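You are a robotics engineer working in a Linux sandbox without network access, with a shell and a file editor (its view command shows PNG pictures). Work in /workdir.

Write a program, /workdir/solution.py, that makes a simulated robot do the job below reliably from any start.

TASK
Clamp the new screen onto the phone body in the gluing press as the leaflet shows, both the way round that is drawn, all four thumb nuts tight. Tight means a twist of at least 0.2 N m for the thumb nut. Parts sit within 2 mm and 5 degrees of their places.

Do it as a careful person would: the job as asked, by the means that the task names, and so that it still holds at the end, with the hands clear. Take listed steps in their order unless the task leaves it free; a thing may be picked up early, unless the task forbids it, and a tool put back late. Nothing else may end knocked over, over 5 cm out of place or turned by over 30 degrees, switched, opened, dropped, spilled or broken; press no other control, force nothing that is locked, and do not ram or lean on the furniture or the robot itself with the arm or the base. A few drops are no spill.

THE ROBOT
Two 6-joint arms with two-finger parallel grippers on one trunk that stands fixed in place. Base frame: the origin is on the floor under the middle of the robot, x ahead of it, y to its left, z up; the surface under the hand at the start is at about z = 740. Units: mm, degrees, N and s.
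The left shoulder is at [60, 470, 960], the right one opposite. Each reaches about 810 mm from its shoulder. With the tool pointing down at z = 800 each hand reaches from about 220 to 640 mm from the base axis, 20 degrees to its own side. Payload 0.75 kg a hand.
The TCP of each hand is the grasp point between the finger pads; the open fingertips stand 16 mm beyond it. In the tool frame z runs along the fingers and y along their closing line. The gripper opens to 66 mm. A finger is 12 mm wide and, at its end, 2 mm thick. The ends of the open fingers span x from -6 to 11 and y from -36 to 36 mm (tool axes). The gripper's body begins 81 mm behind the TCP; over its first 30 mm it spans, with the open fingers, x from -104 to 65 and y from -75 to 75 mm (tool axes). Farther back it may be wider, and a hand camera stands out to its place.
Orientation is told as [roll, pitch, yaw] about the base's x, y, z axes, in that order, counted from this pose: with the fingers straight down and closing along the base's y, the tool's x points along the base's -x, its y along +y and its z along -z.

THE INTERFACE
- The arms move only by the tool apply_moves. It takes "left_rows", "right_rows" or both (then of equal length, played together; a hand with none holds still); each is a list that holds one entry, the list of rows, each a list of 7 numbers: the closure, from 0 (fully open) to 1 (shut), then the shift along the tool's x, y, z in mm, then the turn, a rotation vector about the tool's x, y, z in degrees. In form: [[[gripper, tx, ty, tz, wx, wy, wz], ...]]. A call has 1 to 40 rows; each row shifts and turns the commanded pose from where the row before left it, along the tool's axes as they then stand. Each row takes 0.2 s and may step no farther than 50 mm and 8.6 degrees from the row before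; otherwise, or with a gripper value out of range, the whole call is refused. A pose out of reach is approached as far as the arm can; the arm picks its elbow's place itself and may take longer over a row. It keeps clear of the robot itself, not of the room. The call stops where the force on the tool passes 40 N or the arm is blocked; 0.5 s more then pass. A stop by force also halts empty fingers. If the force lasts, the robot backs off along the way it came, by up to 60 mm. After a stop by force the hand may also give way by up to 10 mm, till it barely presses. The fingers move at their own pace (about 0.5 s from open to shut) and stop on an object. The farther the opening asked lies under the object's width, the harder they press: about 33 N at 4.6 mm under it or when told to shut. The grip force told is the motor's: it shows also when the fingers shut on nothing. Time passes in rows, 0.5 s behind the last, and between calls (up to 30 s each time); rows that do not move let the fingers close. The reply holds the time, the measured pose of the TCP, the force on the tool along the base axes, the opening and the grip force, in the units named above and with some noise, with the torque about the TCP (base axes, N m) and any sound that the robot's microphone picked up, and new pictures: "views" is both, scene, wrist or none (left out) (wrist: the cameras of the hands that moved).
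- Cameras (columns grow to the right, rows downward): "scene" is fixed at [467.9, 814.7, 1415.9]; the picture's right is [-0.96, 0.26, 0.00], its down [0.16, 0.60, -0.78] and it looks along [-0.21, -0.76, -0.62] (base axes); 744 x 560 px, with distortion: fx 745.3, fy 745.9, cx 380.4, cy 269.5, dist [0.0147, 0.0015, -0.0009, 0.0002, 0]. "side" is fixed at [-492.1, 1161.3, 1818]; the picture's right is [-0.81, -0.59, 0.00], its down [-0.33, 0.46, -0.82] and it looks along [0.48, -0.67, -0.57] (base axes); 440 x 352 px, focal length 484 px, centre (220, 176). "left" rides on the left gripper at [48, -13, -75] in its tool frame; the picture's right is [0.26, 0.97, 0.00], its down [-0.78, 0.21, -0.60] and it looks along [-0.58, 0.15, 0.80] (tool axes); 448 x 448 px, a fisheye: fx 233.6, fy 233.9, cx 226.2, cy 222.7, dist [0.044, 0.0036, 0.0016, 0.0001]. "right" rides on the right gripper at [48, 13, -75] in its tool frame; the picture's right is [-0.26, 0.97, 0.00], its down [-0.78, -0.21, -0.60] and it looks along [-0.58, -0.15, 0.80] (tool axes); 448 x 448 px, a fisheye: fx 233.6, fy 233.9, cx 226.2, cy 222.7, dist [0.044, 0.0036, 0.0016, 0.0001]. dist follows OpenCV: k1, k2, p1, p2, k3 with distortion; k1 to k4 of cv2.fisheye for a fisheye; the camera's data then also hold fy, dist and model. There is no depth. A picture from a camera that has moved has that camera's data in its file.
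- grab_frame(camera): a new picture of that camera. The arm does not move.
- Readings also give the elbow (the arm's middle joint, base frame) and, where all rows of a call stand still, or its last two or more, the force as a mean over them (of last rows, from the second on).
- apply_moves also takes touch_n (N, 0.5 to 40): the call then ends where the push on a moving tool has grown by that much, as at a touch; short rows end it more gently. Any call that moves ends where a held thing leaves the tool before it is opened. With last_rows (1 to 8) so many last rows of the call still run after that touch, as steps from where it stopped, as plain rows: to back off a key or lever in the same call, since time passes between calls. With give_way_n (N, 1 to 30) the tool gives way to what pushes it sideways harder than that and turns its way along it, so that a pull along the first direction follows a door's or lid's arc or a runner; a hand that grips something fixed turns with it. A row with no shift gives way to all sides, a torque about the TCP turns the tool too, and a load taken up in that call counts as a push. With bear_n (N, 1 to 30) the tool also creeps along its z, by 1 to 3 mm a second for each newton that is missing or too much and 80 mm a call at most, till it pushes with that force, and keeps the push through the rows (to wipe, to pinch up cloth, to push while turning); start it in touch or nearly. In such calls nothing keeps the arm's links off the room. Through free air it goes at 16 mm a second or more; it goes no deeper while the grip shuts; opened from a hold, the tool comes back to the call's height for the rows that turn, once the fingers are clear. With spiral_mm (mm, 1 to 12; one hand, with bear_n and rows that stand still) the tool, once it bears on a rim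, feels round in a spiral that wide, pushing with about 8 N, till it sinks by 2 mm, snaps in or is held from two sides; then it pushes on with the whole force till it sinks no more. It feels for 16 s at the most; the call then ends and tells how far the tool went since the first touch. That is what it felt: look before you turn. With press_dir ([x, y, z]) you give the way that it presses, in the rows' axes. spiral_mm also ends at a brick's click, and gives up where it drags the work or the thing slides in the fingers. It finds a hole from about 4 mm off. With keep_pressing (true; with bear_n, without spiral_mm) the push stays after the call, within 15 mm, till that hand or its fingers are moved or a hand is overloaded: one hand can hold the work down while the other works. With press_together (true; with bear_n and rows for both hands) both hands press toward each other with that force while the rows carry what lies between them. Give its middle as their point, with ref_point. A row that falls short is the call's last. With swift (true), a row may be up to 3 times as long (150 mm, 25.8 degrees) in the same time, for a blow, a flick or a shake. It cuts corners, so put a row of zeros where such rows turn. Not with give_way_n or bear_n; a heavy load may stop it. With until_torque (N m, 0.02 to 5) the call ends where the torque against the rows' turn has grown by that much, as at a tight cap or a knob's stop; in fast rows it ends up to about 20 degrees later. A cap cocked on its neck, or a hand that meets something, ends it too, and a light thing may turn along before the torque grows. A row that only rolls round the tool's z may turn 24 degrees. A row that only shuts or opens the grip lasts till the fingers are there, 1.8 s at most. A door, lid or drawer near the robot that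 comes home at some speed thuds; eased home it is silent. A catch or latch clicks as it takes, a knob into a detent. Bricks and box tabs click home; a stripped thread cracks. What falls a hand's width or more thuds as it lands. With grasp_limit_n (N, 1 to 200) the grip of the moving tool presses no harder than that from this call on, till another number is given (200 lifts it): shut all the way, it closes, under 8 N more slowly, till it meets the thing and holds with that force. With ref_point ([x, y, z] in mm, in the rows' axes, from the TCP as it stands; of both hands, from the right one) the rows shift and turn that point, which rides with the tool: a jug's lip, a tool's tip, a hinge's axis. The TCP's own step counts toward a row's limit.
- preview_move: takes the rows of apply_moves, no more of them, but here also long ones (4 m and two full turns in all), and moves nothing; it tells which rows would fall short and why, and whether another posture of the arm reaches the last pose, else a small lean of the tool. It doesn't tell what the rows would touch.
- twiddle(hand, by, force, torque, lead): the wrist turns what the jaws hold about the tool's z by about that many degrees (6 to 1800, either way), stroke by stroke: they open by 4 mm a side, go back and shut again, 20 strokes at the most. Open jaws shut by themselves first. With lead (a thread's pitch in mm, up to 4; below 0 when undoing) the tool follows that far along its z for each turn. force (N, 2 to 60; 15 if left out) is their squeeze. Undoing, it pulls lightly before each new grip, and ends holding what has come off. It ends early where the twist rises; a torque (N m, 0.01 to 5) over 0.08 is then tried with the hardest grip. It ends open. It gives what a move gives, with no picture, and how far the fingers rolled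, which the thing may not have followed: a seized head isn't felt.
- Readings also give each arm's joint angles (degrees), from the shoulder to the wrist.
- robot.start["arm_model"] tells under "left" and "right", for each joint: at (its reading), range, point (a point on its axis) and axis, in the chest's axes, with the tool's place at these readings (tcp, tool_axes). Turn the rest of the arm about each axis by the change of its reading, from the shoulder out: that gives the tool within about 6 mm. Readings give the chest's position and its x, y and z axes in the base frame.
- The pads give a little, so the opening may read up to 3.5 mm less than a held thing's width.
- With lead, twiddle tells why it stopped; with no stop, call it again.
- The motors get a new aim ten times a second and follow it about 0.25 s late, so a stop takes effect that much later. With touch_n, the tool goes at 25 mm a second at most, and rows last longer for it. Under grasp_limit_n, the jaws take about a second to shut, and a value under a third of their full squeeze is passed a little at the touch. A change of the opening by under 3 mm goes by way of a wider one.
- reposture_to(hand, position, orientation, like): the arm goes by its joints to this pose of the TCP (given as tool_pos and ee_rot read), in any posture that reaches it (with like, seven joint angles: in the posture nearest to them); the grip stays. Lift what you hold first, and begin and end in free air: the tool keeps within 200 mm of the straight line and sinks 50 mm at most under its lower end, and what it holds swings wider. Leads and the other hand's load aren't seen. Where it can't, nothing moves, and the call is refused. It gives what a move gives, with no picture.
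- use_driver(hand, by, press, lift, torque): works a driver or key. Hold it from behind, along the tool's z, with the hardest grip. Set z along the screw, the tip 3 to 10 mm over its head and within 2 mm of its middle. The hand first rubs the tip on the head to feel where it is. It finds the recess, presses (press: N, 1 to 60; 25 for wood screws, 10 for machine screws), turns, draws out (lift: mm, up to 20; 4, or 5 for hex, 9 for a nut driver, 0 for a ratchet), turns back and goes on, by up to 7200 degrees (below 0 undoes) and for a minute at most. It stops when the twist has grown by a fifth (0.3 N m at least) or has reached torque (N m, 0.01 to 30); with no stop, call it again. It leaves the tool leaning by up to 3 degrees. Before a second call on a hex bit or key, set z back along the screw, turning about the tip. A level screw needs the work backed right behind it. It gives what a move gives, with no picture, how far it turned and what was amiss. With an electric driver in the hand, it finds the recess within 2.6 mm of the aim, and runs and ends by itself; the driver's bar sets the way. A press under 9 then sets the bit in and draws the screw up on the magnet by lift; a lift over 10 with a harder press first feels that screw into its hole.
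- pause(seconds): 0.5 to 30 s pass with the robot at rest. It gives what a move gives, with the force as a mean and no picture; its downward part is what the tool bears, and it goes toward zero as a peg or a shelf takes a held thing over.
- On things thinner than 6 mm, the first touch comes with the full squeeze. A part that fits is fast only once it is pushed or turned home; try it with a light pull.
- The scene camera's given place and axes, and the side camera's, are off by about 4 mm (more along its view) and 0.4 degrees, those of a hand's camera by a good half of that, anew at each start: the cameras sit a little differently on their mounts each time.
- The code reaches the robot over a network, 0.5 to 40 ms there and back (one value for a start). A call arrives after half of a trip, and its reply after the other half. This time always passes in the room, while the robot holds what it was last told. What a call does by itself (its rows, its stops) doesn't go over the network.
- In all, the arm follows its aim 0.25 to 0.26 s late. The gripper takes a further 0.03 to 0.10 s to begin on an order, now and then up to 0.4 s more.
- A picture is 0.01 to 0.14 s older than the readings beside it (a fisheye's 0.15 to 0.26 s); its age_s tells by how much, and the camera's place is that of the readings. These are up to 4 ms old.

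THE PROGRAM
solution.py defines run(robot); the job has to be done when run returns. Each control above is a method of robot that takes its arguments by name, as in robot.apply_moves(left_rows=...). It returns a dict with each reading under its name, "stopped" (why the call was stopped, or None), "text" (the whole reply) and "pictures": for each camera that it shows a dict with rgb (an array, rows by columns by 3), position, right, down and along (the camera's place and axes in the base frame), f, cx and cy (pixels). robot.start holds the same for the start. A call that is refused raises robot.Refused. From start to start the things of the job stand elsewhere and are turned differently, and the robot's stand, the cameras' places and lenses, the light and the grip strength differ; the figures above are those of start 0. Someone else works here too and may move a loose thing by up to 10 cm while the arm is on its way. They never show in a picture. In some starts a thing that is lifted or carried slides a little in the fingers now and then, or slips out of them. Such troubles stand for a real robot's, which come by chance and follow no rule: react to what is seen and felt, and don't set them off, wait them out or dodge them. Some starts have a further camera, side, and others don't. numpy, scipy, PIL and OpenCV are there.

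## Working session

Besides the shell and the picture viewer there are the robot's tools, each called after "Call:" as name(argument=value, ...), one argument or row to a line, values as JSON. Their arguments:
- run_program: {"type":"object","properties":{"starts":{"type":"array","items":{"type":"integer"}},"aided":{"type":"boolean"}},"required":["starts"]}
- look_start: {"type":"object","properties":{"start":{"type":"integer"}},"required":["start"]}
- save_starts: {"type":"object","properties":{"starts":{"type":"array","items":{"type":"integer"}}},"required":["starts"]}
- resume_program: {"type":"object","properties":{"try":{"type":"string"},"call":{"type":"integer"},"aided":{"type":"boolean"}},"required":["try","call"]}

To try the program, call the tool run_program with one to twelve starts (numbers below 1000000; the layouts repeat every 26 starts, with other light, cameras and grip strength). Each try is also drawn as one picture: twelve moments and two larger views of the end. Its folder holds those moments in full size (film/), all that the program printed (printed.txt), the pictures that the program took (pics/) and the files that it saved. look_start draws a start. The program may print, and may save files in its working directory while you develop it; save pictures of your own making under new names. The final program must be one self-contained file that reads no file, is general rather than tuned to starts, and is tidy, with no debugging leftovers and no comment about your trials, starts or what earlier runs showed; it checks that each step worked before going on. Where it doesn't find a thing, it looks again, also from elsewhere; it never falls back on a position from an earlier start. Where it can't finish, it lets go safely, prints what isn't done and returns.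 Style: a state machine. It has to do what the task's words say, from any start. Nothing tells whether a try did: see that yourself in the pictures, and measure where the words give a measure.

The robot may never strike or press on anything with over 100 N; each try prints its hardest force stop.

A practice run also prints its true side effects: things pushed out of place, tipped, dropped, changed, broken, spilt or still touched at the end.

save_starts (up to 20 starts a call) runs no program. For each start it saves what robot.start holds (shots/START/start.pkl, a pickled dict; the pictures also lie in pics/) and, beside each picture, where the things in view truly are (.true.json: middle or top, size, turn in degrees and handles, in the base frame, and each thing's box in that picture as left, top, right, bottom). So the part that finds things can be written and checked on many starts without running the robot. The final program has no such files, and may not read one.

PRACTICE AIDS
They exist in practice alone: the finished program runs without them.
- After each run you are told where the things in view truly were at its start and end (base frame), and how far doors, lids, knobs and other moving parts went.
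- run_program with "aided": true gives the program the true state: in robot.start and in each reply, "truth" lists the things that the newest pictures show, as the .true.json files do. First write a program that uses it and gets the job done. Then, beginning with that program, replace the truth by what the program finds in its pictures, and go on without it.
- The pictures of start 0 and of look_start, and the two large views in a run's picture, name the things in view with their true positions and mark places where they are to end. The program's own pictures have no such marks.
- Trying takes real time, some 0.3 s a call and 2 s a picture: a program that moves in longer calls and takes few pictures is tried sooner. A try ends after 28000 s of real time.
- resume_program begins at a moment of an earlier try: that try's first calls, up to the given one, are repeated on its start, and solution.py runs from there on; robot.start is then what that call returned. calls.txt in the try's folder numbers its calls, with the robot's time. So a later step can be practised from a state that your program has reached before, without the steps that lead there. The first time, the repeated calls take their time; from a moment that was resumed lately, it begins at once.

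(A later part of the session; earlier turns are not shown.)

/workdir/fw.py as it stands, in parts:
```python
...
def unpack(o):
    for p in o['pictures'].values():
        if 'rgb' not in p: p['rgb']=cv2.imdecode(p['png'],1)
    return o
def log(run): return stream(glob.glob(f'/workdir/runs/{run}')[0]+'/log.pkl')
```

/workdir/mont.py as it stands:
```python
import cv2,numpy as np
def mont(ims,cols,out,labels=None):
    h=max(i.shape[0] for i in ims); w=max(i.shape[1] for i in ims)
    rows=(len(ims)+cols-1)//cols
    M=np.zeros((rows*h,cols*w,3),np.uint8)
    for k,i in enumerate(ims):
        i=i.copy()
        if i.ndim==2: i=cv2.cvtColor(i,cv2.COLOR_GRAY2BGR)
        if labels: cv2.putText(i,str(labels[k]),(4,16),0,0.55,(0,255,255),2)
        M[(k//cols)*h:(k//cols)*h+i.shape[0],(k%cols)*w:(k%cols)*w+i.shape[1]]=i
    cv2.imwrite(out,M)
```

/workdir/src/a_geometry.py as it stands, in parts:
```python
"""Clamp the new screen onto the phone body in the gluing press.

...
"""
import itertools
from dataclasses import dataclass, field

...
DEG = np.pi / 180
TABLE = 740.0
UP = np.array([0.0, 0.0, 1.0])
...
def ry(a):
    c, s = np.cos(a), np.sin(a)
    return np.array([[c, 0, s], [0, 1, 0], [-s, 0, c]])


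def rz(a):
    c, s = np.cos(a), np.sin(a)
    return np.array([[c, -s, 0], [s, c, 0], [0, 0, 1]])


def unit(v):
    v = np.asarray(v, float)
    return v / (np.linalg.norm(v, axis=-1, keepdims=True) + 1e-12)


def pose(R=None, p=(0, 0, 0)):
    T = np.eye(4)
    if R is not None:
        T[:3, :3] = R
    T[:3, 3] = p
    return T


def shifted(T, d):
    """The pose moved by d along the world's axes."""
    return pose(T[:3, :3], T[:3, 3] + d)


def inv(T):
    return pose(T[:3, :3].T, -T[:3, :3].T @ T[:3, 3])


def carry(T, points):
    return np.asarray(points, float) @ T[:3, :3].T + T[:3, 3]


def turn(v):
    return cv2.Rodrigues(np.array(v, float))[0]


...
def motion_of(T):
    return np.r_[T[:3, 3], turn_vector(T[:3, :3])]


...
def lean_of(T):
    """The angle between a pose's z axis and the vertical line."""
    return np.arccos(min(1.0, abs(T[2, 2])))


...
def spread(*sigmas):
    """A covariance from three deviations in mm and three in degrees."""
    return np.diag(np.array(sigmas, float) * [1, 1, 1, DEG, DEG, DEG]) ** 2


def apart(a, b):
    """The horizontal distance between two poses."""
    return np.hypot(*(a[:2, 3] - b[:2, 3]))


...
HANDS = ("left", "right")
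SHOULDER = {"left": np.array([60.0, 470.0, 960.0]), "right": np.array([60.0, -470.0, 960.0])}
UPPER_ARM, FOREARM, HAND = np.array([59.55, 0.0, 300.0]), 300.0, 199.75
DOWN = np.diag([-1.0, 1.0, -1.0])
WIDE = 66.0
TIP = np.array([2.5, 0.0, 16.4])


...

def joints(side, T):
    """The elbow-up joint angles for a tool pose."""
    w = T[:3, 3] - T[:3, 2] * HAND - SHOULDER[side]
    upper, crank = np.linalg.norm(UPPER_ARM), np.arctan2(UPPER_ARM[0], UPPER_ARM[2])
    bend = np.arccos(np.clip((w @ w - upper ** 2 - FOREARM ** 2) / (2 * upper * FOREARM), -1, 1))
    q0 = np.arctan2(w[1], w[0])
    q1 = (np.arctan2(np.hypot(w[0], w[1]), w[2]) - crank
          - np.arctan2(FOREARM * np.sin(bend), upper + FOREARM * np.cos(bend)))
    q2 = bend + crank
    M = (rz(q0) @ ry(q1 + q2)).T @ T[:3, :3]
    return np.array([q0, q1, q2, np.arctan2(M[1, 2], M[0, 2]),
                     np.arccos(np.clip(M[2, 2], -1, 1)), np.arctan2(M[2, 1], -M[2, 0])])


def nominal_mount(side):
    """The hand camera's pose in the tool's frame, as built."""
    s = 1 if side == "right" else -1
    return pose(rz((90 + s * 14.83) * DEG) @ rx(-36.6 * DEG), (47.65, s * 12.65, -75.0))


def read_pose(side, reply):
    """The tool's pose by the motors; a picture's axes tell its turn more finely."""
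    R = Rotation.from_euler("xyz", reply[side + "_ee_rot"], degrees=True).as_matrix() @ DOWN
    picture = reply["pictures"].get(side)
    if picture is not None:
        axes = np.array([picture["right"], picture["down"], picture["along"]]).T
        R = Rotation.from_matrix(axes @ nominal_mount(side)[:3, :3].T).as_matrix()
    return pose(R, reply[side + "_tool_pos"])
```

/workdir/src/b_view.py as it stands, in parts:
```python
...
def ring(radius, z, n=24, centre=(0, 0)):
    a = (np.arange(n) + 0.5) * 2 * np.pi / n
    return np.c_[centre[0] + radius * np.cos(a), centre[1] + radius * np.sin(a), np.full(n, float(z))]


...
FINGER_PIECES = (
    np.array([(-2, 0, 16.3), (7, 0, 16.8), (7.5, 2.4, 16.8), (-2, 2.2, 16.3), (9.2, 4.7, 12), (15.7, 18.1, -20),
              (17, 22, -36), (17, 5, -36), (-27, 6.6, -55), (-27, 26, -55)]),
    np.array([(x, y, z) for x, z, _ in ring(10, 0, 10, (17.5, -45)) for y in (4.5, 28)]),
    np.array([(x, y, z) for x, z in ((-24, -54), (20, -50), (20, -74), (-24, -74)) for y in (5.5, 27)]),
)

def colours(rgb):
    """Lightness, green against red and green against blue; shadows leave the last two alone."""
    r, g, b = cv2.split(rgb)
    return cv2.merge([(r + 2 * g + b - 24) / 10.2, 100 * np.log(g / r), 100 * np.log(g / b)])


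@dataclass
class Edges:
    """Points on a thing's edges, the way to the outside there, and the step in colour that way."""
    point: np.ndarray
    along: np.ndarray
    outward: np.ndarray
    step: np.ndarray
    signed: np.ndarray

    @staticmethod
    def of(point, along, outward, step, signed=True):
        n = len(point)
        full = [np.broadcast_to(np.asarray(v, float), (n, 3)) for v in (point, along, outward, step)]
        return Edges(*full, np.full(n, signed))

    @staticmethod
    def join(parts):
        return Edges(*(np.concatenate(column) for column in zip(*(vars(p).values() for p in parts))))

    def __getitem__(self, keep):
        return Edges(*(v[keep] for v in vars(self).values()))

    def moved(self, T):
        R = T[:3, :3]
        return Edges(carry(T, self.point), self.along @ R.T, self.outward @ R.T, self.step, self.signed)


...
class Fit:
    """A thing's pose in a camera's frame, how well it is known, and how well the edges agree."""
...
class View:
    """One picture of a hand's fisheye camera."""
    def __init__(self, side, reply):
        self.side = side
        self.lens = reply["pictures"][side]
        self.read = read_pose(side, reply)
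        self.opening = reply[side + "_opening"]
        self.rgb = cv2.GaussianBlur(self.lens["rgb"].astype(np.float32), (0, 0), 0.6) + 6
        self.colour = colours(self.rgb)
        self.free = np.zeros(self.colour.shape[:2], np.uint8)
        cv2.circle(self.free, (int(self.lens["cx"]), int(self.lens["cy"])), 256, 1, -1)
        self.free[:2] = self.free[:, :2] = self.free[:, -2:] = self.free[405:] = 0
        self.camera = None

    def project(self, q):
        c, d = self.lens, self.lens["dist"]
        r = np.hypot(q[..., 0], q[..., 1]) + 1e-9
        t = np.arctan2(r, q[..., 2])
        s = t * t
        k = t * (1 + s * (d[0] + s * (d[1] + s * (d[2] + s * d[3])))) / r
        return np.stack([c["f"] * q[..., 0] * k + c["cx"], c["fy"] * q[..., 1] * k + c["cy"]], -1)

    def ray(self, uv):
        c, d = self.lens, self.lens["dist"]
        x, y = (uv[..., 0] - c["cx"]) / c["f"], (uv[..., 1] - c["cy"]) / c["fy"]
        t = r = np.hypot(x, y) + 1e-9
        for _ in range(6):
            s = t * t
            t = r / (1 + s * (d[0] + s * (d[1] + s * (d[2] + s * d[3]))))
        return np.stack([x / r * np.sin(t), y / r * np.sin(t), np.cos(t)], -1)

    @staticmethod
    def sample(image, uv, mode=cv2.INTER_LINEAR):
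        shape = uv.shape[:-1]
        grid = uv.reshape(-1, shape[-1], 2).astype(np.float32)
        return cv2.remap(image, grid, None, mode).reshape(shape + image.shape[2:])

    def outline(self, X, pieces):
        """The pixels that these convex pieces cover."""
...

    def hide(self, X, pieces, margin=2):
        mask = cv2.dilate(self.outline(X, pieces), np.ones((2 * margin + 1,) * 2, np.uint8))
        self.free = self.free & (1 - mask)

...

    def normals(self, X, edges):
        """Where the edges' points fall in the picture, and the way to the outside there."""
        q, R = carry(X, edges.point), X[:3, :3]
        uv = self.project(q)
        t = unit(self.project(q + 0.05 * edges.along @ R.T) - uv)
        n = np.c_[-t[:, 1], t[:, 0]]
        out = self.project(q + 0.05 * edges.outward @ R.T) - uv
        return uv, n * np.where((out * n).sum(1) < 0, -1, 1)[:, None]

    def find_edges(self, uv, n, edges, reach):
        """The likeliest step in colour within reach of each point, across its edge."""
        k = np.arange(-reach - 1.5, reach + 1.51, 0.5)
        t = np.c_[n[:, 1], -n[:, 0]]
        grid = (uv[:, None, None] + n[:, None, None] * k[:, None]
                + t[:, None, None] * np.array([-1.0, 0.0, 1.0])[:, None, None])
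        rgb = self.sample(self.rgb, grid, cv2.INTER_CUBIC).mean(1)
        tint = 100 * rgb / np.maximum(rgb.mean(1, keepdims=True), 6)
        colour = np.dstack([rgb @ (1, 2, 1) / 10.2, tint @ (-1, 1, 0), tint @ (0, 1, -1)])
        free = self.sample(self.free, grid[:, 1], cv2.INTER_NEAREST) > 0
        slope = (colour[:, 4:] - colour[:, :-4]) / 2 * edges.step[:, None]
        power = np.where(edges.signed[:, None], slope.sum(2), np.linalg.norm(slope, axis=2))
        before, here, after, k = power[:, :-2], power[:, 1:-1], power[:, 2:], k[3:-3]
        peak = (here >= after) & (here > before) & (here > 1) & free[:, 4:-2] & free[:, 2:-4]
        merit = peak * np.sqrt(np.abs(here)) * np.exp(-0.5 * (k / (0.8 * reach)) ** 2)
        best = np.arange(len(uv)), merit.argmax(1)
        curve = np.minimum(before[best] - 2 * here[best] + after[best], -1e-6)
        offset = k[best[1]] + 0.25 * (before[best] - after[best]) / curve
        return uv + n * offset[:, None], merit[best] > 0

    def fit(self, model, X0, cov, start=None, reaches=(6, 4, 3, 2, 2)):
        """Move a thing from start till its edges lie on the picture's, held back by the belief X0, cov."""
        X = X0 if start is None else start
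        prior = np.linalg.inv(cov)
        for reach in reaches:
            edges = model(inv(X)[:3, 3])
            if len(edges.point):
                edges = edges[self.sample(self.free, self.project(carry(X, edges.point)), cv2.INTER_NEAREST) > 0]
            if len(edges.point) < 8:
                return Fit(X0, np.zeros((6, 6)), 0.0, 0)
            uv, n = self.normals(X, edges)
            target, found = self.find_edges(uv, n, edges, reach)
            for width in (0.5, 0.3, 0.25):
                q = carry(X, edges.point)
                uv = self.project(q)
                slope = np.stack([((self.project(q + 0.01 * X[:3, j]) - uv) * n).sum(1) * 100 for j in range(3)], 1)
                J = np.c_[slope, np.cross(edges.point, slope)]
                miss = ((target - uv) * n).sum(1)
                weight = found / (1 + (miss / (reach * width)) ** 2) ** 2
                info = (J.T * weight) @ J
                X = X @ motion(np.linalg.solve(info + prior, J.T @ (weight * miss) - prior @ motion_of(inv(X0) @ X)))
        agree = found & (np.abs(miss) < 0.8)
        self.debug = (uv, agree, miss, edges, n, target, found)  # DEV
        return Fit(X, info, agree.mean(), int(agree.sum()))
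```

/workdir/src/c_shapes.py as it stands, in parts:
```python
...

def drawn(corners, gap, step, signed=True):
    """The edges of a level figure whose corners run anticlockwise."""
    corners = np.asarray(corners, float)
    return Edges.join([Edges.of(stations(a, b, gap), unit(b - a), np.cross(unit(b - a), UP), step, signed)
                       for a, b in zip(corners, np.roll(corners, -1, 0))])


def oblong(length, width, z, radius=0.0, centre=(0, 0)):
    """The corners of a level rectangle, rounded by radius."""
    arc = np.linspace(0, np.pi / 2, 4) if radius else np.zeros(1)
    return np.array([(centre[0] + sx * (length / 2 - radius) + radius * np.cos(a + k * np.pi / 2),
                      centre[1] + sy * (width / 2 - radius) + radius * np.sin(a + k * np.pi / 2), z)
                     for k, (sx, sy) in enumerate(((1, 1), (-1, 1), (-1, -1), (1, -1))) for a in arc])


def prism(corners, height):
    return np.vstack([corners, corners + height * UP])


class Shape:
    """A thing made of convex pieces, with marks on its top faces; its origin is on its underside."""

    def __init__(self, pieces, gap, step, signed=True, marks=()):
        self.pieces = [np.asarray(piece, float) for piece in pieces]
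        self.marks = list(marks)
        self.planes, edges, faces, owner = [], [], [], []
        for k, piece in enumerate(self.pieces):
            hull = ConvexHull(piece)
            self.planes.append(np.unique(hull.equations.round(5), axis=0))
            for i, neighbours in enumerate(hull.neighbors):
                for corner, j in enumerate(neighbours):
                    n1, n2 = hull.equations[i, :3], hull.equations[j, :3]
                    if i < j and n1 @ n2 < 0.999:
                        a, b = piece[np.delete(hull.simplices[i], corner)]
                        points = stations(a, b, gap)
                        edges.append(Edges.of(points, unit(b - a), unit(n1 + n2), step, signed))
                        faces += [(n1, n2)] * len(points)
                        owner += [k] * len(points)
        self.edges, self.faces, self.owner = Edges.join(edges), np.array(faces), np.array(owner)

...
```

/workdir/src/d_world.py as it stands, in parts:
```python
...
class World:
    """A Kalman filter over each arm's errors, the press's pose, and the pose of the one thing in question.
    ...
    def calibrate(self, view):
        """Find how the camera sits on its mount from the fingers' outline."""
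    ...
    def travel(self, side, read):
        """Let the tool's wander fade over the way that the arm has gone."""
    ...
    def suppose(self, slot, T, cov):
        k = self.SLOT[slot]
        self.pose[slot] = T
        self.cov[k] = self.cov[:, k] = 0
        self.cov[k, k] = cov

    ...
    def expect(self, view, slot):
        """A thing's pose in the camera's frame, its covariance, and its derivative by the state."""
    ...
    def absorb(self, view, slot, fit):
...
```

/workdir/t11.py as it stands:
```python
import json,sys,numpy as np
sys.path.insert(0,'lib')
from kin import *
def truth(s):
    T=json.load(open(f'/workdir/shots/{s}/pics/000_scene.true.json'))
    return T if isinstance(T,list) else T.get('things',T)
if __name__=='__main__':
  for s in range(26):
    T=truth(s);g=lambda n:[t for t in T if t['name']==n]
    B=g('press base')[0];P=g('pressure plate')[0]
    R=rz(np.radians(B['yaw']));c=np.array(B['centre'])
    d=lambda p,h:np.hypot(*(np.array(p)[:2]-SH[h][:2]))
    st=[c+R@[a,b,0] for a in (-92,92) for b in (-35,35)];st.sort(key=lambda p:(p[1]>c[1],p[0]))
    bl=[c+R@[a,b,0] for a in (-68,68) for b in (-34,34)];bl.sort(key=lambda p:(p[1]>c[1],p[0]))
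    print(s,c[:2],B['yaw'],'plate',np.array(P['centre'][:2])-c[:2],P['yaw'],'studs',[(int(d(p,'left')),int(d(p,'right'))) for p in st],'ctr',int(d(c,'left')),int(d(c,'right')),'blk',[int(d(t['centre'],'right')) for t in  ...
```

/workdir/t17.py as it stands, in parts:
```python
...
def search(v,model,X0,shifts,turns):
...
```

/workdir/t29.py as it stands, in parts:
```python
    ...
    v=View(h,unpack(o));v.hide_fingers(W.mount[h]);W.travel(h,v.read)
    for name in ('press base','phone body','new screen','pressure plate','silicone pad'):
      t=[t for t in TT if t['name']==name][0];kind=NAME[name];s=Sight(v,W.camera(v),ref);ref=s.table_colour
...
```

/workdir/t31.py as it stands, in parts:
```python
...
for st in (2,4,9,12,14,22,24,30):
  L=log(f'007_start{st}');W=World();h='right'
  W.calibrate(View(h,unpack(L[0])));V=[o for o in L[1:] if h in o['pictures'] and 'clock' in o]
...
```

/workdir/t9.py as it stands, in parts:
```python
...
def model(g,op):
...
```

```bash
cd /workdir; python - <<'E'
s=open('src/a_geometry.py').read()
s=s.replace("import itertools\n","import copy\nimport itertools\n")
a=s.index('def joints(side, T):');b=s.index('def nominal_mount')
s=s[:a]+'''def joints(side, T):
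    """The elbow-up joint angles for a tool pose (or for several)."""
    x, y, z = np.moveaxis(T[..., :3, 3] - T[..., :3, 2] * HAND - SHOULDER[side], -1, 0)
    upper, crank = np.linalg.norm(UPPER_ARM), np.arctan2(UPPER_ARM[0], UPPER_ARM[2])
    bend = np.arccos(np.clip((x * x + y * y + z * z - upper ** 2 - FOREARM ** 2) / (2 * upper * FOREARM), -1, 1))
    swing = np.arctan2(y, x)
    shoulder = (np.arctan2(np.hypot(x, y), z) - crank
                - np.arctan2(FOREARM * np.sin(bend), upper + FOREARM * np.cos(bend)))
    pitch = shoulder + bend + crank
    along = np.stack([np.cos(swing) * np.sin(pitch), np.sin(swing) * np.sin(pitch), np.cos(pitch)], -1)
    across = np.stack([-np.sin(swing), np.cos(swing), 0 * swing], -1)
    M = np.stack([np.cross(across, along), across, along], -2) @ T[..., :3, :3]
    return np.stack([swing, shoulder, bend + crank, np.arctan2(M[..., 1, 2], M[..., 0, 2]),
                     np.arccos(np.clip(M[..., 2, 2], -1, 1)), np.arctan2(M[..., 2, 1], -M[..., 2, 0])], -1)


def within_reach(side, T, reach=REACH):
    """The pose, drawn level toward the shoulder as far as the arm needs."""
    w = T[:3, 3] - T[:3, 2] * HAND - SHOULDER[side]
    over = np.hypot(*w[:2]) - np.sqrt(reach ** 2 - w[2] ** 2)
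    return shifted(T, -max(over, 0.0) * unit(w * (1, 1, 0)))


def hand_at(x, y, z, lean=0.0):
    """A tool pose with the fingers down, tipped forward by lean degrees."""
    return pose(ry(-lean * DEG) @ DOWN, (x, y, z))


'''+s[b:]
s=s.replace("WIDE = 66.0\n","WIDE = 66.0\nREACH = 598.0\n")
s=s.replace('''    return np.arccos(min(1.0, abs(T[2, 2])))''','''    return np.arccos(np.minimum(1.0, np.abs(T[..., 2, 2])))''')
open('src/a_geometry.py','w').write(s)

s=open('src/b_view.py').read()
s=s.replace('''        self.camera = None
''','''        self.slopes = [cv2.GaussianBlur(cv2.Sobel(self.colour, cv2.CV_32F, *d) / 8, (0, 0), 1.2) for d in ((1, 0), (0, 1))]
''')
a=s.index('    def hide(self');b=s.index('    def normals(')
s=s[:a]+'''    def without(self, X, pieces, margin=2):
        """This view with what the pieces cover left out."""
        view = copy.copy(self)
        view.free = self.free & (1 - grown(self.outline(X, pieces), margin))
        return view

'''+s[b:]
s=s.replace('''def colours(rgb):''','''def fingers(opening):
    return [(piece + (0, opening / 2, 0)) * (1, s, 1) for piece in FINGER_PIECES for s in (1, -1)]


def grown(image, by):
    """An image with its high values spread by so many pixels, or its low ones if by is negative."""
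    disc = cv2.getStructuringElement(cv2.MORPH_ELLIPSE, (2 * abs(by) + 1,) * 2)
    return (cv2.dilate if by > 0 else cv2.erode)(image, disc)


def lattice(reach, gap, heights=(0,)):
    steps = np.arange(-(reach // gap), reach // gap + 1) * gap
    return np.array(list(itertools.product(steps, steps, heights)))


def colours(rgb):''')
s=s.replace('''    def fit(self, model''','''    def search(self, model, starts, shifts):
        """Of these poses, each moved by these shifts in its own frame, the one whose edges show best."""
        best = -np.inf, starts[0]
        for X in starts:
            edges = model(inv(X)[:3, 3])
            edges = edges[::max(1, len(edges.point) // 80)]
            n = self.normals(X, edges)[1]
            uv = self.project(carry(X, edges.point + shifts[:, None]))
            step = (self.sample(self.slopes[0], uv) * n[:, :1] + self.sample(self.slopes[1], uv) * n[:, 1:]) * edges.step
            score = np.where(self.sample(self.free, uv, cv2.INTER_NEAREST), np.clip(step.sum(2), -0.5, 2), 0.4).mean(1)
            if score.max() > best[0]:
                best = score.max(), X @ pose(p=shifts[score.argmax()])
        return best[1]

    def fit(self, model''')
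s=s.replace('''        self.debug = (uv, agree, miss, edges, n, target, found)  # DEV
        return Fit(X, info, agree.mean(), int(agree.sum()))''','''        fit = Fit(X, info, agree.mean(), int(agree.sum()))
        self.debug = fit.debug = (uv, agree, miss, edges, n, target, found)  # DEV
        return fit''')
open('src/b_view.py','w').write(s)
E
cat > src/e_kinds.py <<'E'


# ---------------------------------------------------------------- the things of the job

@dataclass(eq=False)
class Kind:
    """A kind of thing: its looks, the coloured patch that gives it away, and how it is gripped."""
    name: str
    shapes: tuple
    tint: str
    area: tuple             # the patch's least and greatest area
    period: float           # the turn after which the thing looks the same; 0 if it is round
    rest: float             # the likeliest height of its underside
    gate: float = 0.0       # the height in the press at which it meets what guides it
    grips: tuple = ()       # x, y, the tool's yaw in degrees and the width, in the thing's frame
    band: tuple = (0, 0)    # the heights on the thing between which the fingertips hold it
    pieces: list = None
    patch: list = None

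    def __post_init__(self):
        self.pieces = self.pieces or [piece for shape in self.shapes for piece in shape.pieces]
        self.patch = self.patch or self.pieces
        self.corners = np.vstack(self.pieces)
        self.mark = np.vstack(self.patch).mean(0)
        self.radius = np.hypot(*self.corners[:, :2].T).max()
        self.small = self.radius < 30

    def __call__(self, eye):
        return Edges.join([shape(eye) for shape in self.shapes])

    def alike(self):
        """The turns that leave the thing as it was."""
        return [pose(rz(a)) for a in np.arange(0, 2 * np.pi - 0.01, self.period or 15 * DEG)]


def arrow(tip, foot, half, z):
    return np.array([(tip, 0, z), (foot, -half, z), (foot, half, z)], float)


def across(width):
    return (0, 0, 0, width), (0, 0, 180, width)


def all_round(width):
    return tuple((0, 0, yaw, width) for yaw in range(0, 360, 15))


QUARTERS = ((1, 1), (-1, 1), (-1, -1), (1, -1))
STUDS = [(92.0 * sx, 34.3 * sy) for sx, sy in QUARTERS]
BASE_TOP, PIN_TOP, BLOCK_TOP, STUD_TOP = 14.0, 22.5, 30.8, 54.7
POSTS = [prism(ring(r, BASE_TOP, 8, stud), top - BASE_TOP) for stud in STUDS for r, top in ((6.5, 34), (4, STUD_TOP))]
BASE_ARROW, SCREEN_ARROW = arrow(-106.6, -84, 13.25, BASE_TOP), arrow(-46, -29.5, 10, 3)
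BASE_EDGES = Edges.join([drawn(oblong(220, 110, BASE_TOP), 2.5, (0, 0.6, 0)), drawn(BASE_ARROW, 1.5, (0, 0.15, 0))])
LEG = np.array([(x, y, z) for x, z in ((0, 0), (13.1, 0), (13.1, 16.8), (1.7, 16.8), (0, 14.6)) for y in (-16, 13.1)])
BOARD = oblong(31.6, 46.5, 8, centre=(-41, 0))
HANDLE = prism(oblong(68, 15, 8), 23.5)

PRESS = Kind(
    "press", (lambda eye: BASE_EDGES,), "orange", (60, 520), 2 * np.pi, TABLE,
    pieces=[prism(oblong(220, 110, 0), BASE_TOP)] + POSTS, patch=[BASE_ARROW])
BLOCK = Kind(
    "corner block", (Shape([LEG, LEG[:, [1, 0, 2]]], 1.2, (0.3, 0, 0),
                           [drawn(ring(2.7, 16.8, 12, hole), 2, (0.6, 0, 0)) for hole in ((8, -8), (-8, 8))]),),
    "black", (330, 1700), 2 * np.pi, 744, PIN_TOP, band=(4, 16.8),
    grips=tuple((x, y, yaw + flip, width) for flip in (0, 180) for x, y, yaw, width in (
        (6.55, -1.45, 0, 29.1), (-1.45, 6.55, 90, 29.1), (6.55, -10, 90, 13.1), (-10, 6.55, 0, 13.1))))
PAD = Kind(
    "silicone pad", (Shape([prism(oblong(126, 58, 0, 3.5), 5)], 2.5, (0, 0.1, -0.05)),),
    "red", (3000, 11000), np.pi, 751, BLOCK_TOP, across(58), (-0.5, 5))
BODY = Kind(
    "phone body", (Shape([prism(oblong(126, 58, 0, 5), 8)], 2.5, (0, 0.12, -0.1),
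                         [drawn(BOARD, 2.5, (0, -0.15, 0)), drawn(oblong(60, 44.7, 8, centre=(9, 0)), 2.5, (0.4, 0, 0)),
                          drawn(oblong(13.7, 44.7, 8, centre=(50, 0)), 2.5, (0.4, 0, 0))]),),
    "green", (500, 2000), 2 * np.pi, 751, BLOCK_TOP, across(58), (0.5, 8), patch=[BOARD])
SCREEN = Kind(
    "screen", (Shape([prism(oblong(126, 57.8, 0, 6), 3)], 2.5, (-0.2, 0, 0),
                     [drawn(oblong(98.3, 51.8, 3, centre=(1.2, 0)), 2.5, (0.15, 0, 0)),
                      drawn(SCREEN_ARROW, 1.5, (-0.2, 0.05, 0))]),),
    "orange", (60, 350), 2 * np.pi, 751, BLOCK_TOP, across(58), (-1.5, 3), patch=[SCREEN_ARROW])
PLATE = Kind(
    "pressure plate", (Shape([prism(oblong(212, 94, 0), 8)], 3, (0.3, -1.0, 0),
                             [drawn(ring(4.6, 8, 10, stud), 3, (-0.3, 1.0, 0)) for stud in STUDS]),
                       Shape([HANDLE], 2, (0.3, 0, 0))),
    "black", (750, 4500), np.pi, 741, STUD_TOP, across(15), (13, 31.5), patch=[HANDLE])
WASHER = Kind(
    "washer", (Shape([prism(ring(10, 0), 3.8)], 2, (-0.3, 0, 0), [drawn(ring(4.4, 3.8, 16), 2, (0.3, 0, 0))]),),
    "white", (150, 520), 0, 749, STUD_TOP, all_round(20), (-1, 3.8))
NUT = Kind(
    "thumb nut", (Shape([prism(ring(13.25, 6), 8.2), prism(ring(7.3, 0, 16), 6)], 1.7, (0, 0.1, -0.1),
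                        [drawn(ring(4.3, 14.2, 16), 2, (0.3, 0, 0))]),),
    "brass", (280, 1100), 0, 743, STUD_TOP, all_round(26.5), (3.5, 14.2))
PARTS = (BLOCK, PAD, BODY, SCREEN, PLATE, WASHER, NUT)


@dataclass(eq=False)
class Thing:
    """A loose part in the room's frame, or a part's place in the press's frame."""
    kind: Kind
    pose: np.ndarray
    merit: float = 0.0


# The leaflet's steps, each with its places in the press, whose arrow points along -x.
STEPS = (
    [Thing(BLOCK, pose(rz(k * np.pi / 2), (63.4 * sx, 29.4 * sy, BASE_TOP))) for k, (sx, sy) in enumerate(QUARTERS)],
    [Thing(PAD, pose(p=(0, 0, BASE_TOP)))],
    [Thing(BODY, pose(p=(0, 0, 19)))],
    [Thing(SCREEN, pose(p=(0, 0, 27)))],
    [Thing(PAD, pose(p=(0, 0, 30)))],
    [Thing(PLATE, pose(p=(0, 0, 35)))],
    [Thing(WASHER, pose(p=(*stud, 43))) for stud in STUDS],
    [Thing(NUT, pose(p=(*stud, 47))) for stud in STUDS],
)
E
python - <<'E'
s=open('/workdir/src/c_shapes.py').read()
s=s.replace("def __init__(self, pieces, gap, step, signed=True, marks=()):","def __init__(self, pieces, gap, step, marks=()):").replace("unit(n1 + n2), step, signed))","unit(n1 + n2), step))")
s=s.replace("def drawn(corners, gap, step, signed=True):","def drawn(corners, gap, step):").replace("np.cross(unit(b - a), UP), step, signed)","np.cross(unit(b - a), UP), step)")
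open('/workdir/src/c_shapes.py','w').write(s)
s=open('/workdir/src/b_view.py').read()
s=s.replace("    signed: np.ndarray\n","").replace("def of(point, along, outward, step, signed=True):","def of(point, along, outward, step):")
s=s.replace('''        n = len(point)
        full = [np.broadcast_to(np.asarray(v, float), (n, 3)) for v in (point, along, outward, step)]
        return Edges(*full, np.full(n, signed))''','''        return Edges(*(np.broadcast_to(np.asarray(v, float), (len(point), 3)) for v in (point, along, outward, step)))''')
a=s.index("    def moved(self, T):");b=s.index("@dataclass\nclass Fit")
s=s[:a].rstrip()+"\n\n\n"+s[b:]
s=s.replace('''        slope = (colour[:, 4:] - colour[:, :-4]) / 2 * edges.step[:, None]
        power = np.where(edges.signed[:, None], slope.sum(2), np.linalg.norm(slope, axis=2))
''','''        power = ((colour[:, 4:] - colour[:, :-4]) / 2 * edges.step[:, None]).sum(2)
''')
open('/workdir/src/b_view.py','w').write(s)
E
cat > src/f_find.py <<'E'


# ---------------------------------------------------------------- what is on the table

# Colours as lightness in per cent of the table's, and as the two tints less the table's.
TINTS = {
    "black": lambda L, a, b: L < 55,
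    "brass": lambda L, a, b: (b > 34) & (a < -16) & (a > -75),
    "white": lambda L, a, b: (L > 108) & (np.abs(b + 2) < 13) & (a < -8) & (a > -28),
    "red": lambda L, a, b: (a < -60) & (b < 35),
    "orange": lambda L, a, b: (a < -55) & (b > 38),
    "green": lambda L, a, b: (a > 26) & (b > 12),
    "floor": lambda L, a, b: (L > 58) & (L < 112) & (a > -13) & (a < 8) & (b > -18) & (b < 7),
}
CELL, CORNER, CELLS = 2.0, np.array([100.0, -700.0]), (700, 450)
LEAFLET_SLOPE = np.tan(55 * DEG)


def cells(points):
    """The column and row of each point in a map of the table."""
    return np.clip(np.round((points[..., :2] - CORNER) / CELL), 0, (CELLS[1] - 1, CELLS[0] - 1)).astype(np.int32)


class Bench:
    """The loose parts, the parts that are in the press, and the leaflets that stand behind them."""

    def __init__(self, world):
        self.world = world
        self.loose, self.placed = [], []
        self.table_colour, self.calibrated = {}, {}
        self.paper, self.floor = np.zeros(CELLS, np.uint8), np.zeros(CELLS, np.uint8)

    @property
    def press(self):
        return self.world.pose["press"]

    def see(self, view):
        """Ready a picture for use: leave out the fingers, and measure its colours against the table's."""
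        side = view.side
        if not self.calibrated.get(side) and view.opening > WIDE - 3:
            self.calibrated[side] = self.world.calibrate(view)
        view = view.without(inv(self.world.mount[side]), fingers(view.opening))
        if side not in self.table_colour:
            ground, usable, _ = self.ground(view, TABLE)
            colour = view.colour[usable & (np.abs(ground[..., 0] - 430) < 180)]
            green = (colour[:, 0] > 30) & (np.abs(colour[:, 1] - 18) < 12) & (np.abs(colour[:, 2] - 9) < 14)
            self.table_colour[side] = np.median(colour[green], axis=0)
        L, a, b = self.table_colour[side]
        view.tints = 100 * view.colour[..., 0] / L, view.colour[..., 1] - a, view.colour[..., 2] - b
        return view

    def ground(self, view, z):
        """Where each pixel's ray meets this height, whether it does so steeply enough, and the area it covers."""
        camera = self.world.camera(view)
        rays = view.rays() @ camera[:3, :3].T
        steep, height = np.maximum(-rays[..., 2], 0.05), camera[2, 3] - z
        return (camera[:3, 3] + rays * (height / steep)[..., None], (view.free > 0) & (steep > 0.4),
                (height / view.lens["f"]) ** 2 / steep ** 3)

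    def chart(self, view):
        """Enter leaflets and bare table in the map; gives the view without the leaflets."""
        ground, usable, area = self.ground(view, TABLE)
        spots = cells(ground)
        count, label = cv2.connectedComponents(grown((TINTS["white"](*view.tints) & usable).astype(np.uint8), 1))
        paper = np.zeros(CELLS, np.uint8)
        for k in np.flatnonzero(np.bincount(label.ravel(), (area * usable).ravel(), count)[1:] > 7000) + 1:
            sheet = (label == k) & usable
            if np.median(ground[sheet][:, 0]) > 520:
                cv2.fillConvexPoly(paper, cv2.convexHull(spots[sheet]), 1)
        view = copy.copy(view)
        view.free = view.free & (1 - paper[spots[..., 1], spots[..., 0]])
        bare = spots[grown((TINTS["floor"](*view.tints) & usable).astype(np.uint8) & view.free, -1) > 0]
        self.floor[bare[:, 1], bare[:, 0]] = 1
        self.paper |= paper
        return view

    def backdrop(self):
        """The heights of the leaflets, and of the wall in the gap between them."""
        rows = np.flatnonzero(self.paper.any(1))
        if len(rows) < 20:
            return np.full(CELLS, TABLE - 5, np.float32)
        front = self.paper[rows].argmax(1)
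        lines = [(np.percentile(front - k * rows, 15), k) for k in np.arange(-0.2, 0.2, 0.01)]
        start, k = max(lines, key=lambda line: (np.abs(front - line[0] - line[1] * rows - 1) < 3).sum())
        depth = CELL * (np.arange(CELLS[1]) - start - k * np.arange(CELLS[0])[:, None])
        gap = self.floor.copy()
        for thing in self.loose:
            cv2.circle(gap, cells(thing.pose[:3, 3]).tolist(), 11, 1, -1)
        gap = grown(grown(gap, 6), -6)
        return np.where((depth > 0) & (gap == 0), TABLE + depth * LEAFLET_SLOPE, TABLE - 5).astype(np.float32)

    def heights(self, but=None):
        """A map of how high everything stands, with small margins."""
        heights = grown(self.backdrop(), 3)
        standing = ([(PRESS, self.press)] + [(t.kind, self.press @ t.pose) for t in self.placed if t is not but]
                    + [(t.kind, t.pose) for t in self.loose if t is not but])
        pieces = [carry(T, piece) for kind, T in standing for piece in kind.pieces]
        things = np.zeros(CELLS, np.float32)
        for piece in sorted(pieces, key=lambda piece: piece[:, 2].max()):
            cv2.fillConvexPoly(things, cv2.convexHull(cells(piece)), float(piece[:, 2].max()))
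        return np.maximum(heights, things)

    @staticmethod
    def patch_match(view, kind, X):
        """How well the kind's colour fills its patch at this pose, and stops at the patch's edge."""
        tinted, patch = TINTS[kind.tint](*view.tints), view.outline(X, kind.patch)
        inside, around = grown(patch, -1) & view.free, (grown(patch, 5) - grown(patch, 2)) & view.free
        return tinted[inside > 0].mean() - tinted[around > 0].mean() if inside.any() and around.any() else 0.0

    def examine(self, view, kind, mark):
        """The pose and the fit of a thing whose patch seems to lie at this point of the room."""
        back = inv(self.world.camera(view))
        about = lambda R, point: pose(R, point - R @ kind.mark)
        gap = max(3, 300 / kind.radius) * DEG
        turns = np.arange(0, kind.period or gap, gap)
        X = view.search(kind, [back @ about(rz(a), mark) for a in turns], lattice(*((18, 3) if kind in (PAD, PLATE) else (5, 2.5))))
        T = inv(back) @ X
        mark, R = carry(T, kind.mark), T[:3, :3]
        ray = (mark - inv(back)[:3, 3]) / (mark[2] - inv(back)[2, 3])
        level = [back @ about(R @ rz(a * gap), mark + ray * dz) for a in ((-0.7, 0, 0.7) if kind.period else (0,))
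                 for dz in ((-5, 0, 5) if kind.small else (-14, -7, 0, 7, 14))]
        T, fit = self.weigh(view, kind, view.search(kind, level, lattice(3, 1.5)), False)
        if kind.small and fit.share < 0.9 and np.linalg.norm(X[:3, 3]) < 220:
            leans = (43, 25) if kind is NUT else (15,)
            askew = [back @ about(turn(lean * DEG * ring(1, 0, 12)[k]) @ R, mark) for k in range(12) for lean in leans]
            T2, fit2 = self.weigh(view, kind, view.search(kind, askew, lattice(3, 1.5)), True)
            if fit2.share > fit.share + 0.12 and lean_of(inv(back) @ fit2.X) > 7 * DEG:
                return T2, fit2, True
        return T, fit, False

    def weigh(self, view, kind, X, askew):
        """Fit a thing from this start, knowing only that it rests on the table or near it."""
        T = self.world.camera(view) @ X
        T[2, 3] = kind.rest
        self.world.suppose("thing", T, self.first_doubt(kind, askew))
        X0, S, _ = self.world.expect(view, "thing")
        return T, view.fit(kind, X0, S, X, (4, 3, 2, 2))

    @staticmethod
    def first_doubt(kind, askew):
        lean = 10 if askew else 0.1 if kind is PRESS else 0.7
        return spread(15, 15, 0.2 if kind is PRESS else 5, lean, lean, 6 if kind.period else 0.01)

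    def find(self, view, kind):
        """The things of this kind that the view shows, each as (thing, first guess, its doubt, fit)."""
        ground, usable, area = self.ground(view, kind.rest + kind.mark[2])
        count, label = cv2.connectedComponents((TINTS[kind.tint](*view.tints) & usable).astype(np.uint8))
        total, found = np.bincount(label.ravel(), area.ravel(), count), []
        for k in np.flatnonzero((total[1:] > kind.area[0]) & (total[1:] < kind.area[1])) + 1:
            mark = np.average(ground[label == k], 0, area[label == k])
            if not (180 < mark[0] < 800 and abs(mark[1]) < 600):
                continue
            T, fit, askew = self.examine(view, kind, mark)
            match = self.patch_match(view, kind, fit.X)
            trace(view, "find", kind, fit, match)  # DEV
            if fit.count > 20 and fit.share > 0.55 and match > 0.5 and fit.share + match > 1.3:
                merit = fit.share + match - np.linalg.norm(fit.X[:3, 3]) / 1000
                found.append((Thing(kind, self.world.camera(view) @ fit.X, merit), T, self.first_doubt(kind, askew), fit))
        return sorted(found, key=lambda entry: -entry[0].merit)

    def adopt(self, view, slot, entry):
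        """Follow this find from now on."""
        _, T, doubt, fit = entry
        self.world.suppose(slot, T, doubt)
        self.world.absorb(view, slot, fit)

    def enter(self, thing):
        """List a loose part, unless it is listed from a better picture or lies in the press."""
        near = lambda T: apart(T, thing.pose) < 0.7 * thing.kind.radius + 10
        if any(t.kind is thing.kind and near(self.press @ t.pose) for t in self.placed):
            return
        same = [t for t in self.loose if t.kind is thing.kind and near(t.pose)]
        if all(t.merit < thing.merit for t in same):
            self.loose = [t for t in self.loose if t not in same] + [thing]

    def follow(self, view, slot, kind):
        """Look for a thing where it is expected, and take in what is seen."""
        X0, S, _ = self.world.expect(view, slot)
        reach = np.clip(3 * np.sqrt(S[0, 0] + S[1, 1]), 4, 18)
        swing = min(3 * np.sqrt(S[5, 5]), 8 * DEG) * (kind.period > 0)
        starts = [X0 @ pose(rz(a)) for a in np.linspace(-swing, swing, 1 + 2 * int(swing * kind.radius / 2))]
        X = view.search(kind, starts if len(starts) > 1 else [X0], lattice(reach, 1.5, (-reach / 3, 0, reach / 3)))
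        fit = view.fit(kind, X0, S, X, (4, 3, 2, 2))
        trace(view, "follow", kind, fit, motion_of(inv(X0) @ fit.X))  # DEV
        if fit.share < 0.55 or fit.count < 20:
            return False
        self.world.absorb(view, slot, fit)
        return True
E
python - <<'E'
s=open('/workdir/src/b_view.py').read()
s=s.replace('''    def ray(self, uv):
        c, d = self.lens, self.lens["dist"]
        x, y = (uv[..., 0] - c["cx"]) / c["f"], (uv[..., 1] - c["cy"]) / c["fy"]
        t = r = np.hypot(x, y) + 1e-9
        for _ in range(6):
            s = t * t
            t = r / (1 + s * (d[0] + s * (d[1] + s * (d[2] + s * d[3]))))
        return np.stack([x / r * np.sin(t), y / r * np.sin(t), np.cos(t)], -1)
''','''    def rays(self):
        c = self.lens
        return fisheye_rays(self.free.shape, c["f"], c["fy"], c["cx"], c["cy"], tuple(c["dist"]))
''')
s=s.replace('''def colours(rgb):''','''@functools.lru_cache(4)
def fisheye_rays(shape, fx, fy, cx, cy, d):
    """The direction that each pixel looks in."""
    x, y = np.meshgrid((np.arange(shape[1]) - cx) / fx, (np.arange(shape[0]) - cy) / fy)
    t = r = np.hypot(x, y) + 1e-9
    for _ in range(6):
        s = t * t
        t = r / (1 + s * (d[0] + s * (d[1] + s * (d[2] + s * d[3]))))
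    return np.dstack([x / r * np.sin(t), y / r * np.sin(t), np.cos(t)])


def colours(rgb):''')
open('/workdir/src/b_view.py','w').write(s)
s=open('/workdir/src/a_geometry.py').read()
s=s.replace("import itertools\n","import functools\nimport itertools\n").replace("from dataclasses import dataclass, field","from dataclasses import dataclass")
open('/workdir/src/a_geometry.py','w').write(s)
E
cat >> fw.py <<'E'
TRACE=[]
def trace(view,tag,kind,fit,extra=None): TRACE.append((tag,kind.name,fit.share,fit.count,extra,getattr(fit,'debug',(np.zeros((0,2)),[]))[:2]))
def overlay(rgb,marks,sc=1.4):
    im=cv2.resize((255*(rgb[:,:,::-1]/255.)**.7).astype(np.uint8),None,fx=sc,fy=sc,interpolation=cv2.INTER_CUBIC)
    for uv,ok,txt in marks:
        for u,a in zip(uv,ok): cv2.circle(im,tuple(((u+.5)*sc*16-8).astype(int)),10,(0,255,0) if a else (0,0,255),-1,cv2.LINE_AA,4)
        if len(uv): cv2.putText(im,txt,tuple(np.maximum(uv.min(0)*sc,(0,12)).astype(int)),0,.42,(255,0,255),1,cv2.LINE_AA)
    return im
NAME={'corner block':BLOCK,'silicone pad':PAD,'phone body':BODY,'new screen':SCREEN,'pressure plate':PLATE,'nylon washer':WASHER,'thumb nut':NUT,'press base':PRESS}
def mapimg(B):
    H=B.heights();im=np.dstack([B.floor*90,np.clip((H-740)*2,0,255),B.paper*90]).astype(np.uint8)
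    for t in B.loose: cv2.putText(im,t.kind.name.split()[-1][:2]+'%.1f'%t.merit,cells(t.pose[:3,3]).tolist(),0,.35,(255,255,255))
    return im[100:620,30:400]
E
cat > t32.py <<'E'
exec(open('fw.py').read())
from t11 import truth
maps=[]
for st in map(int,sys.argv[1:]):
    L=log(f'007_start{st}');W=World();B=Bench(W);TT=truth(st);known=False;t0=time.time()
    for h in HANDS:
        B.calibrated[h]=W.calibrate(View(h,unpack(L[0])))
        V=[o for o in L[1:] if h in o['pictures']][:4]
        for o in [V[2],V[3],V[0],V[1]]:
            v=View(h,unpack(o));W.travel(h,v.read);v=B.see(v)
            if known: B.follow(v,'press',PRESS)
            else:
                e=B.find(v,PRESS)
                if e: B.adopt(v,'press',e[0]);known=True
            v=B.chart(v)
            for kind in PARTS:
                for e in B.find(v,kind): B.enter(e[0])
    print(st,'%.0fs'%(time.time()-t0),B.press[:2,3]-[t for t in TT if t['name']=='press base'][0]['centre'][:2],{k.name.split()[-1]:[(round(t.merit,1),round(min([np.hypot(*(t.pose[:2,3]-u['centre'][:2])) for u in TT if NAME.get(u['name']) is k]+[999]))) for t in B.loose if t.kind is k] for k in PARTS}.__repr__().replace('np.float64',''))
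    maps.append(mapimg(B))
mont(maps,4,'v/a.png')
E
python t32.py 2 4 9 12 14 22 24 30
```

```text
2 40s [0.53 3.3 ] {'block': [((1.7), 7), ((1.7), 12), ((1.6), 15), ((1.7), 7)], 'pad': [((1.7), 6), ((1.7), 10), ((1.1), 874)], 'body': [((1.3), 8)], 'screen': [((1.7), 6)], 'plate': [((1.7), 6)], 'washer': [((1.6), 10), ((1.5), 13), ((1.6), 5), ((1.3), 10)], 'nut': [((1.7), 55), ((1.7), 8), ((1.6), 7), ((1.5), 188)]}
4 44s [ 5.35 -1.85] {'block': [((1.2), 341), ((1.1), 211), ((1.7), 8), ((1.7), 5), ((1.6), 11), ((1.5), 17)], 'pad': [((1.8), 5), ((1.7), 7), ((1.1), 889)], 'body': [((1.3), 5)], 'screen': [((1.7), 4)], 'plate': [((1.7), 6)], 'washer': [((1.4), 16), ((1.6), 4), ((1.6), 6), ((1.5), 7)], 'nut': [((1.7), 99), ((1.7), 6), ((1.7), 9), ((1.7), 70)]}
9 41s [-2.28 -3.97] {'block': [((1.7), 2), ((1.7), 5), ((1.7), 7), ((1.6), 2)], 'pad': [((1.7), 4), ((1.6), 1), ((1.1), 873)], 'body': [((1.1), 1)], 'screen': [((1.7), 3)], 'plate': [((1.6), 3)], 'washer': [((1.6), 3), ((1.6), 3), ((1.5), 3), ((1.3), 4)], 'nut': [((1.7), 54), ((1.7), 5), ((1.6), 125), ((1.7), 3)]}
12 40s [ 2.12 -0.2 ] {'block': [((1.6), 7), ((1.5), 10), ((1.7), 5), ((1.6), 6)], 'pad': [((1.7), 9), ((1.7), 7)], 'body': [((1.2), 11)], 'screen': [((1.7), 16)], 'plate': [((1.7), 5)], 'washer': [((1.5), 6), ((1.3), 10), ((1.6), 6), ((1.5), 8)], 'nut': [((1.7), 59), ((1.7), 6), ((1.6), 133)]}
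14 42s [4.12 3.17] {'block': [((0.9), 233), ((1.3), 181), ((1.7), 5), ((1.6), 8), ((1.5), 5), ((1.1), 277), ((1.6), 12), ((1.1), 159)], 'pad': [((1.7), 2), ((1.7), 5), ((0.8), 887)], 'body': [((1.2), 4)], 'screen': [((1.7), 2)], 'plate': [((1.7), 6), ((0.9), 557)], 'washer': [((1.2), 24), ((1.5), 16), ((1.4), 13), ((1.6), 5), ((1.6), 7)], 'nut': [((1.5), 77), ((1.7), 6), ((1.7), 88), ((1.7), 59), ((1.7), 6)]}
22 33s [-3.8   0.19] {'block': [((1.7), 2), ((1.3), 453), ((1.5), 3), ((1.7), 2), ((1.6), 5)], 'pad': [((1.6), 8), ((1.7), 3), ((1.2), 884)], 'body': [((1.5), 6)], 'screen': [((1.6), 3)], 'plate': [((1.7), 3)], 'washer': [((1.4), 6), ((1.5), 1), ((1.5), 2), ((1.5), 3)], 'nut': [((1.7), 98), ((1.6), 4), ((1.7), 3), ((1.7), 60)]}
24 29s [-2.03  1.54] {'block': [((1.7), 15), ((1.7), 15), ((1.2), 140), ((1.7), 3), ((1.6), 1), ((1.3), 94)], 'pad': [((1.7), 10), ((1.6), 8), ((1.2), 874)], 'body': [((1.4), 13)], 'screen': [((1.5), 11)], 'plate': [((1.5), 12), ((1.0), 386)], 'washer': [((1.3), 18), ((1.5), 3), ((1.5), 5), ((1.5), 2), ((1.3), 6)], 'nut': [((1.7), 133), ((1.5), 1), ((1.6), 57), ((1.6), 7), ((1.6), 153)]}
30 28s [ 5.17 -1.52] {'block': [((1.7), 5), ((1.1), 202), ((1.7), 5), ((1.6), 8), ((1.6), 14)], 'pad': [((1.8), 5), ((1.7), 6)], 'body': [((1.4), 5)], 'screen': [((1.7), 4)], 'plate': [((1.7), 6)], 'washer': [((1.5), 5), ((1.5), 6), ((1.4), 7), ((1.2), 9)], 'nut': [((1.7), 98), ((1.7), 7), ((1.7), 68), ((1.7), 8)]}
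```

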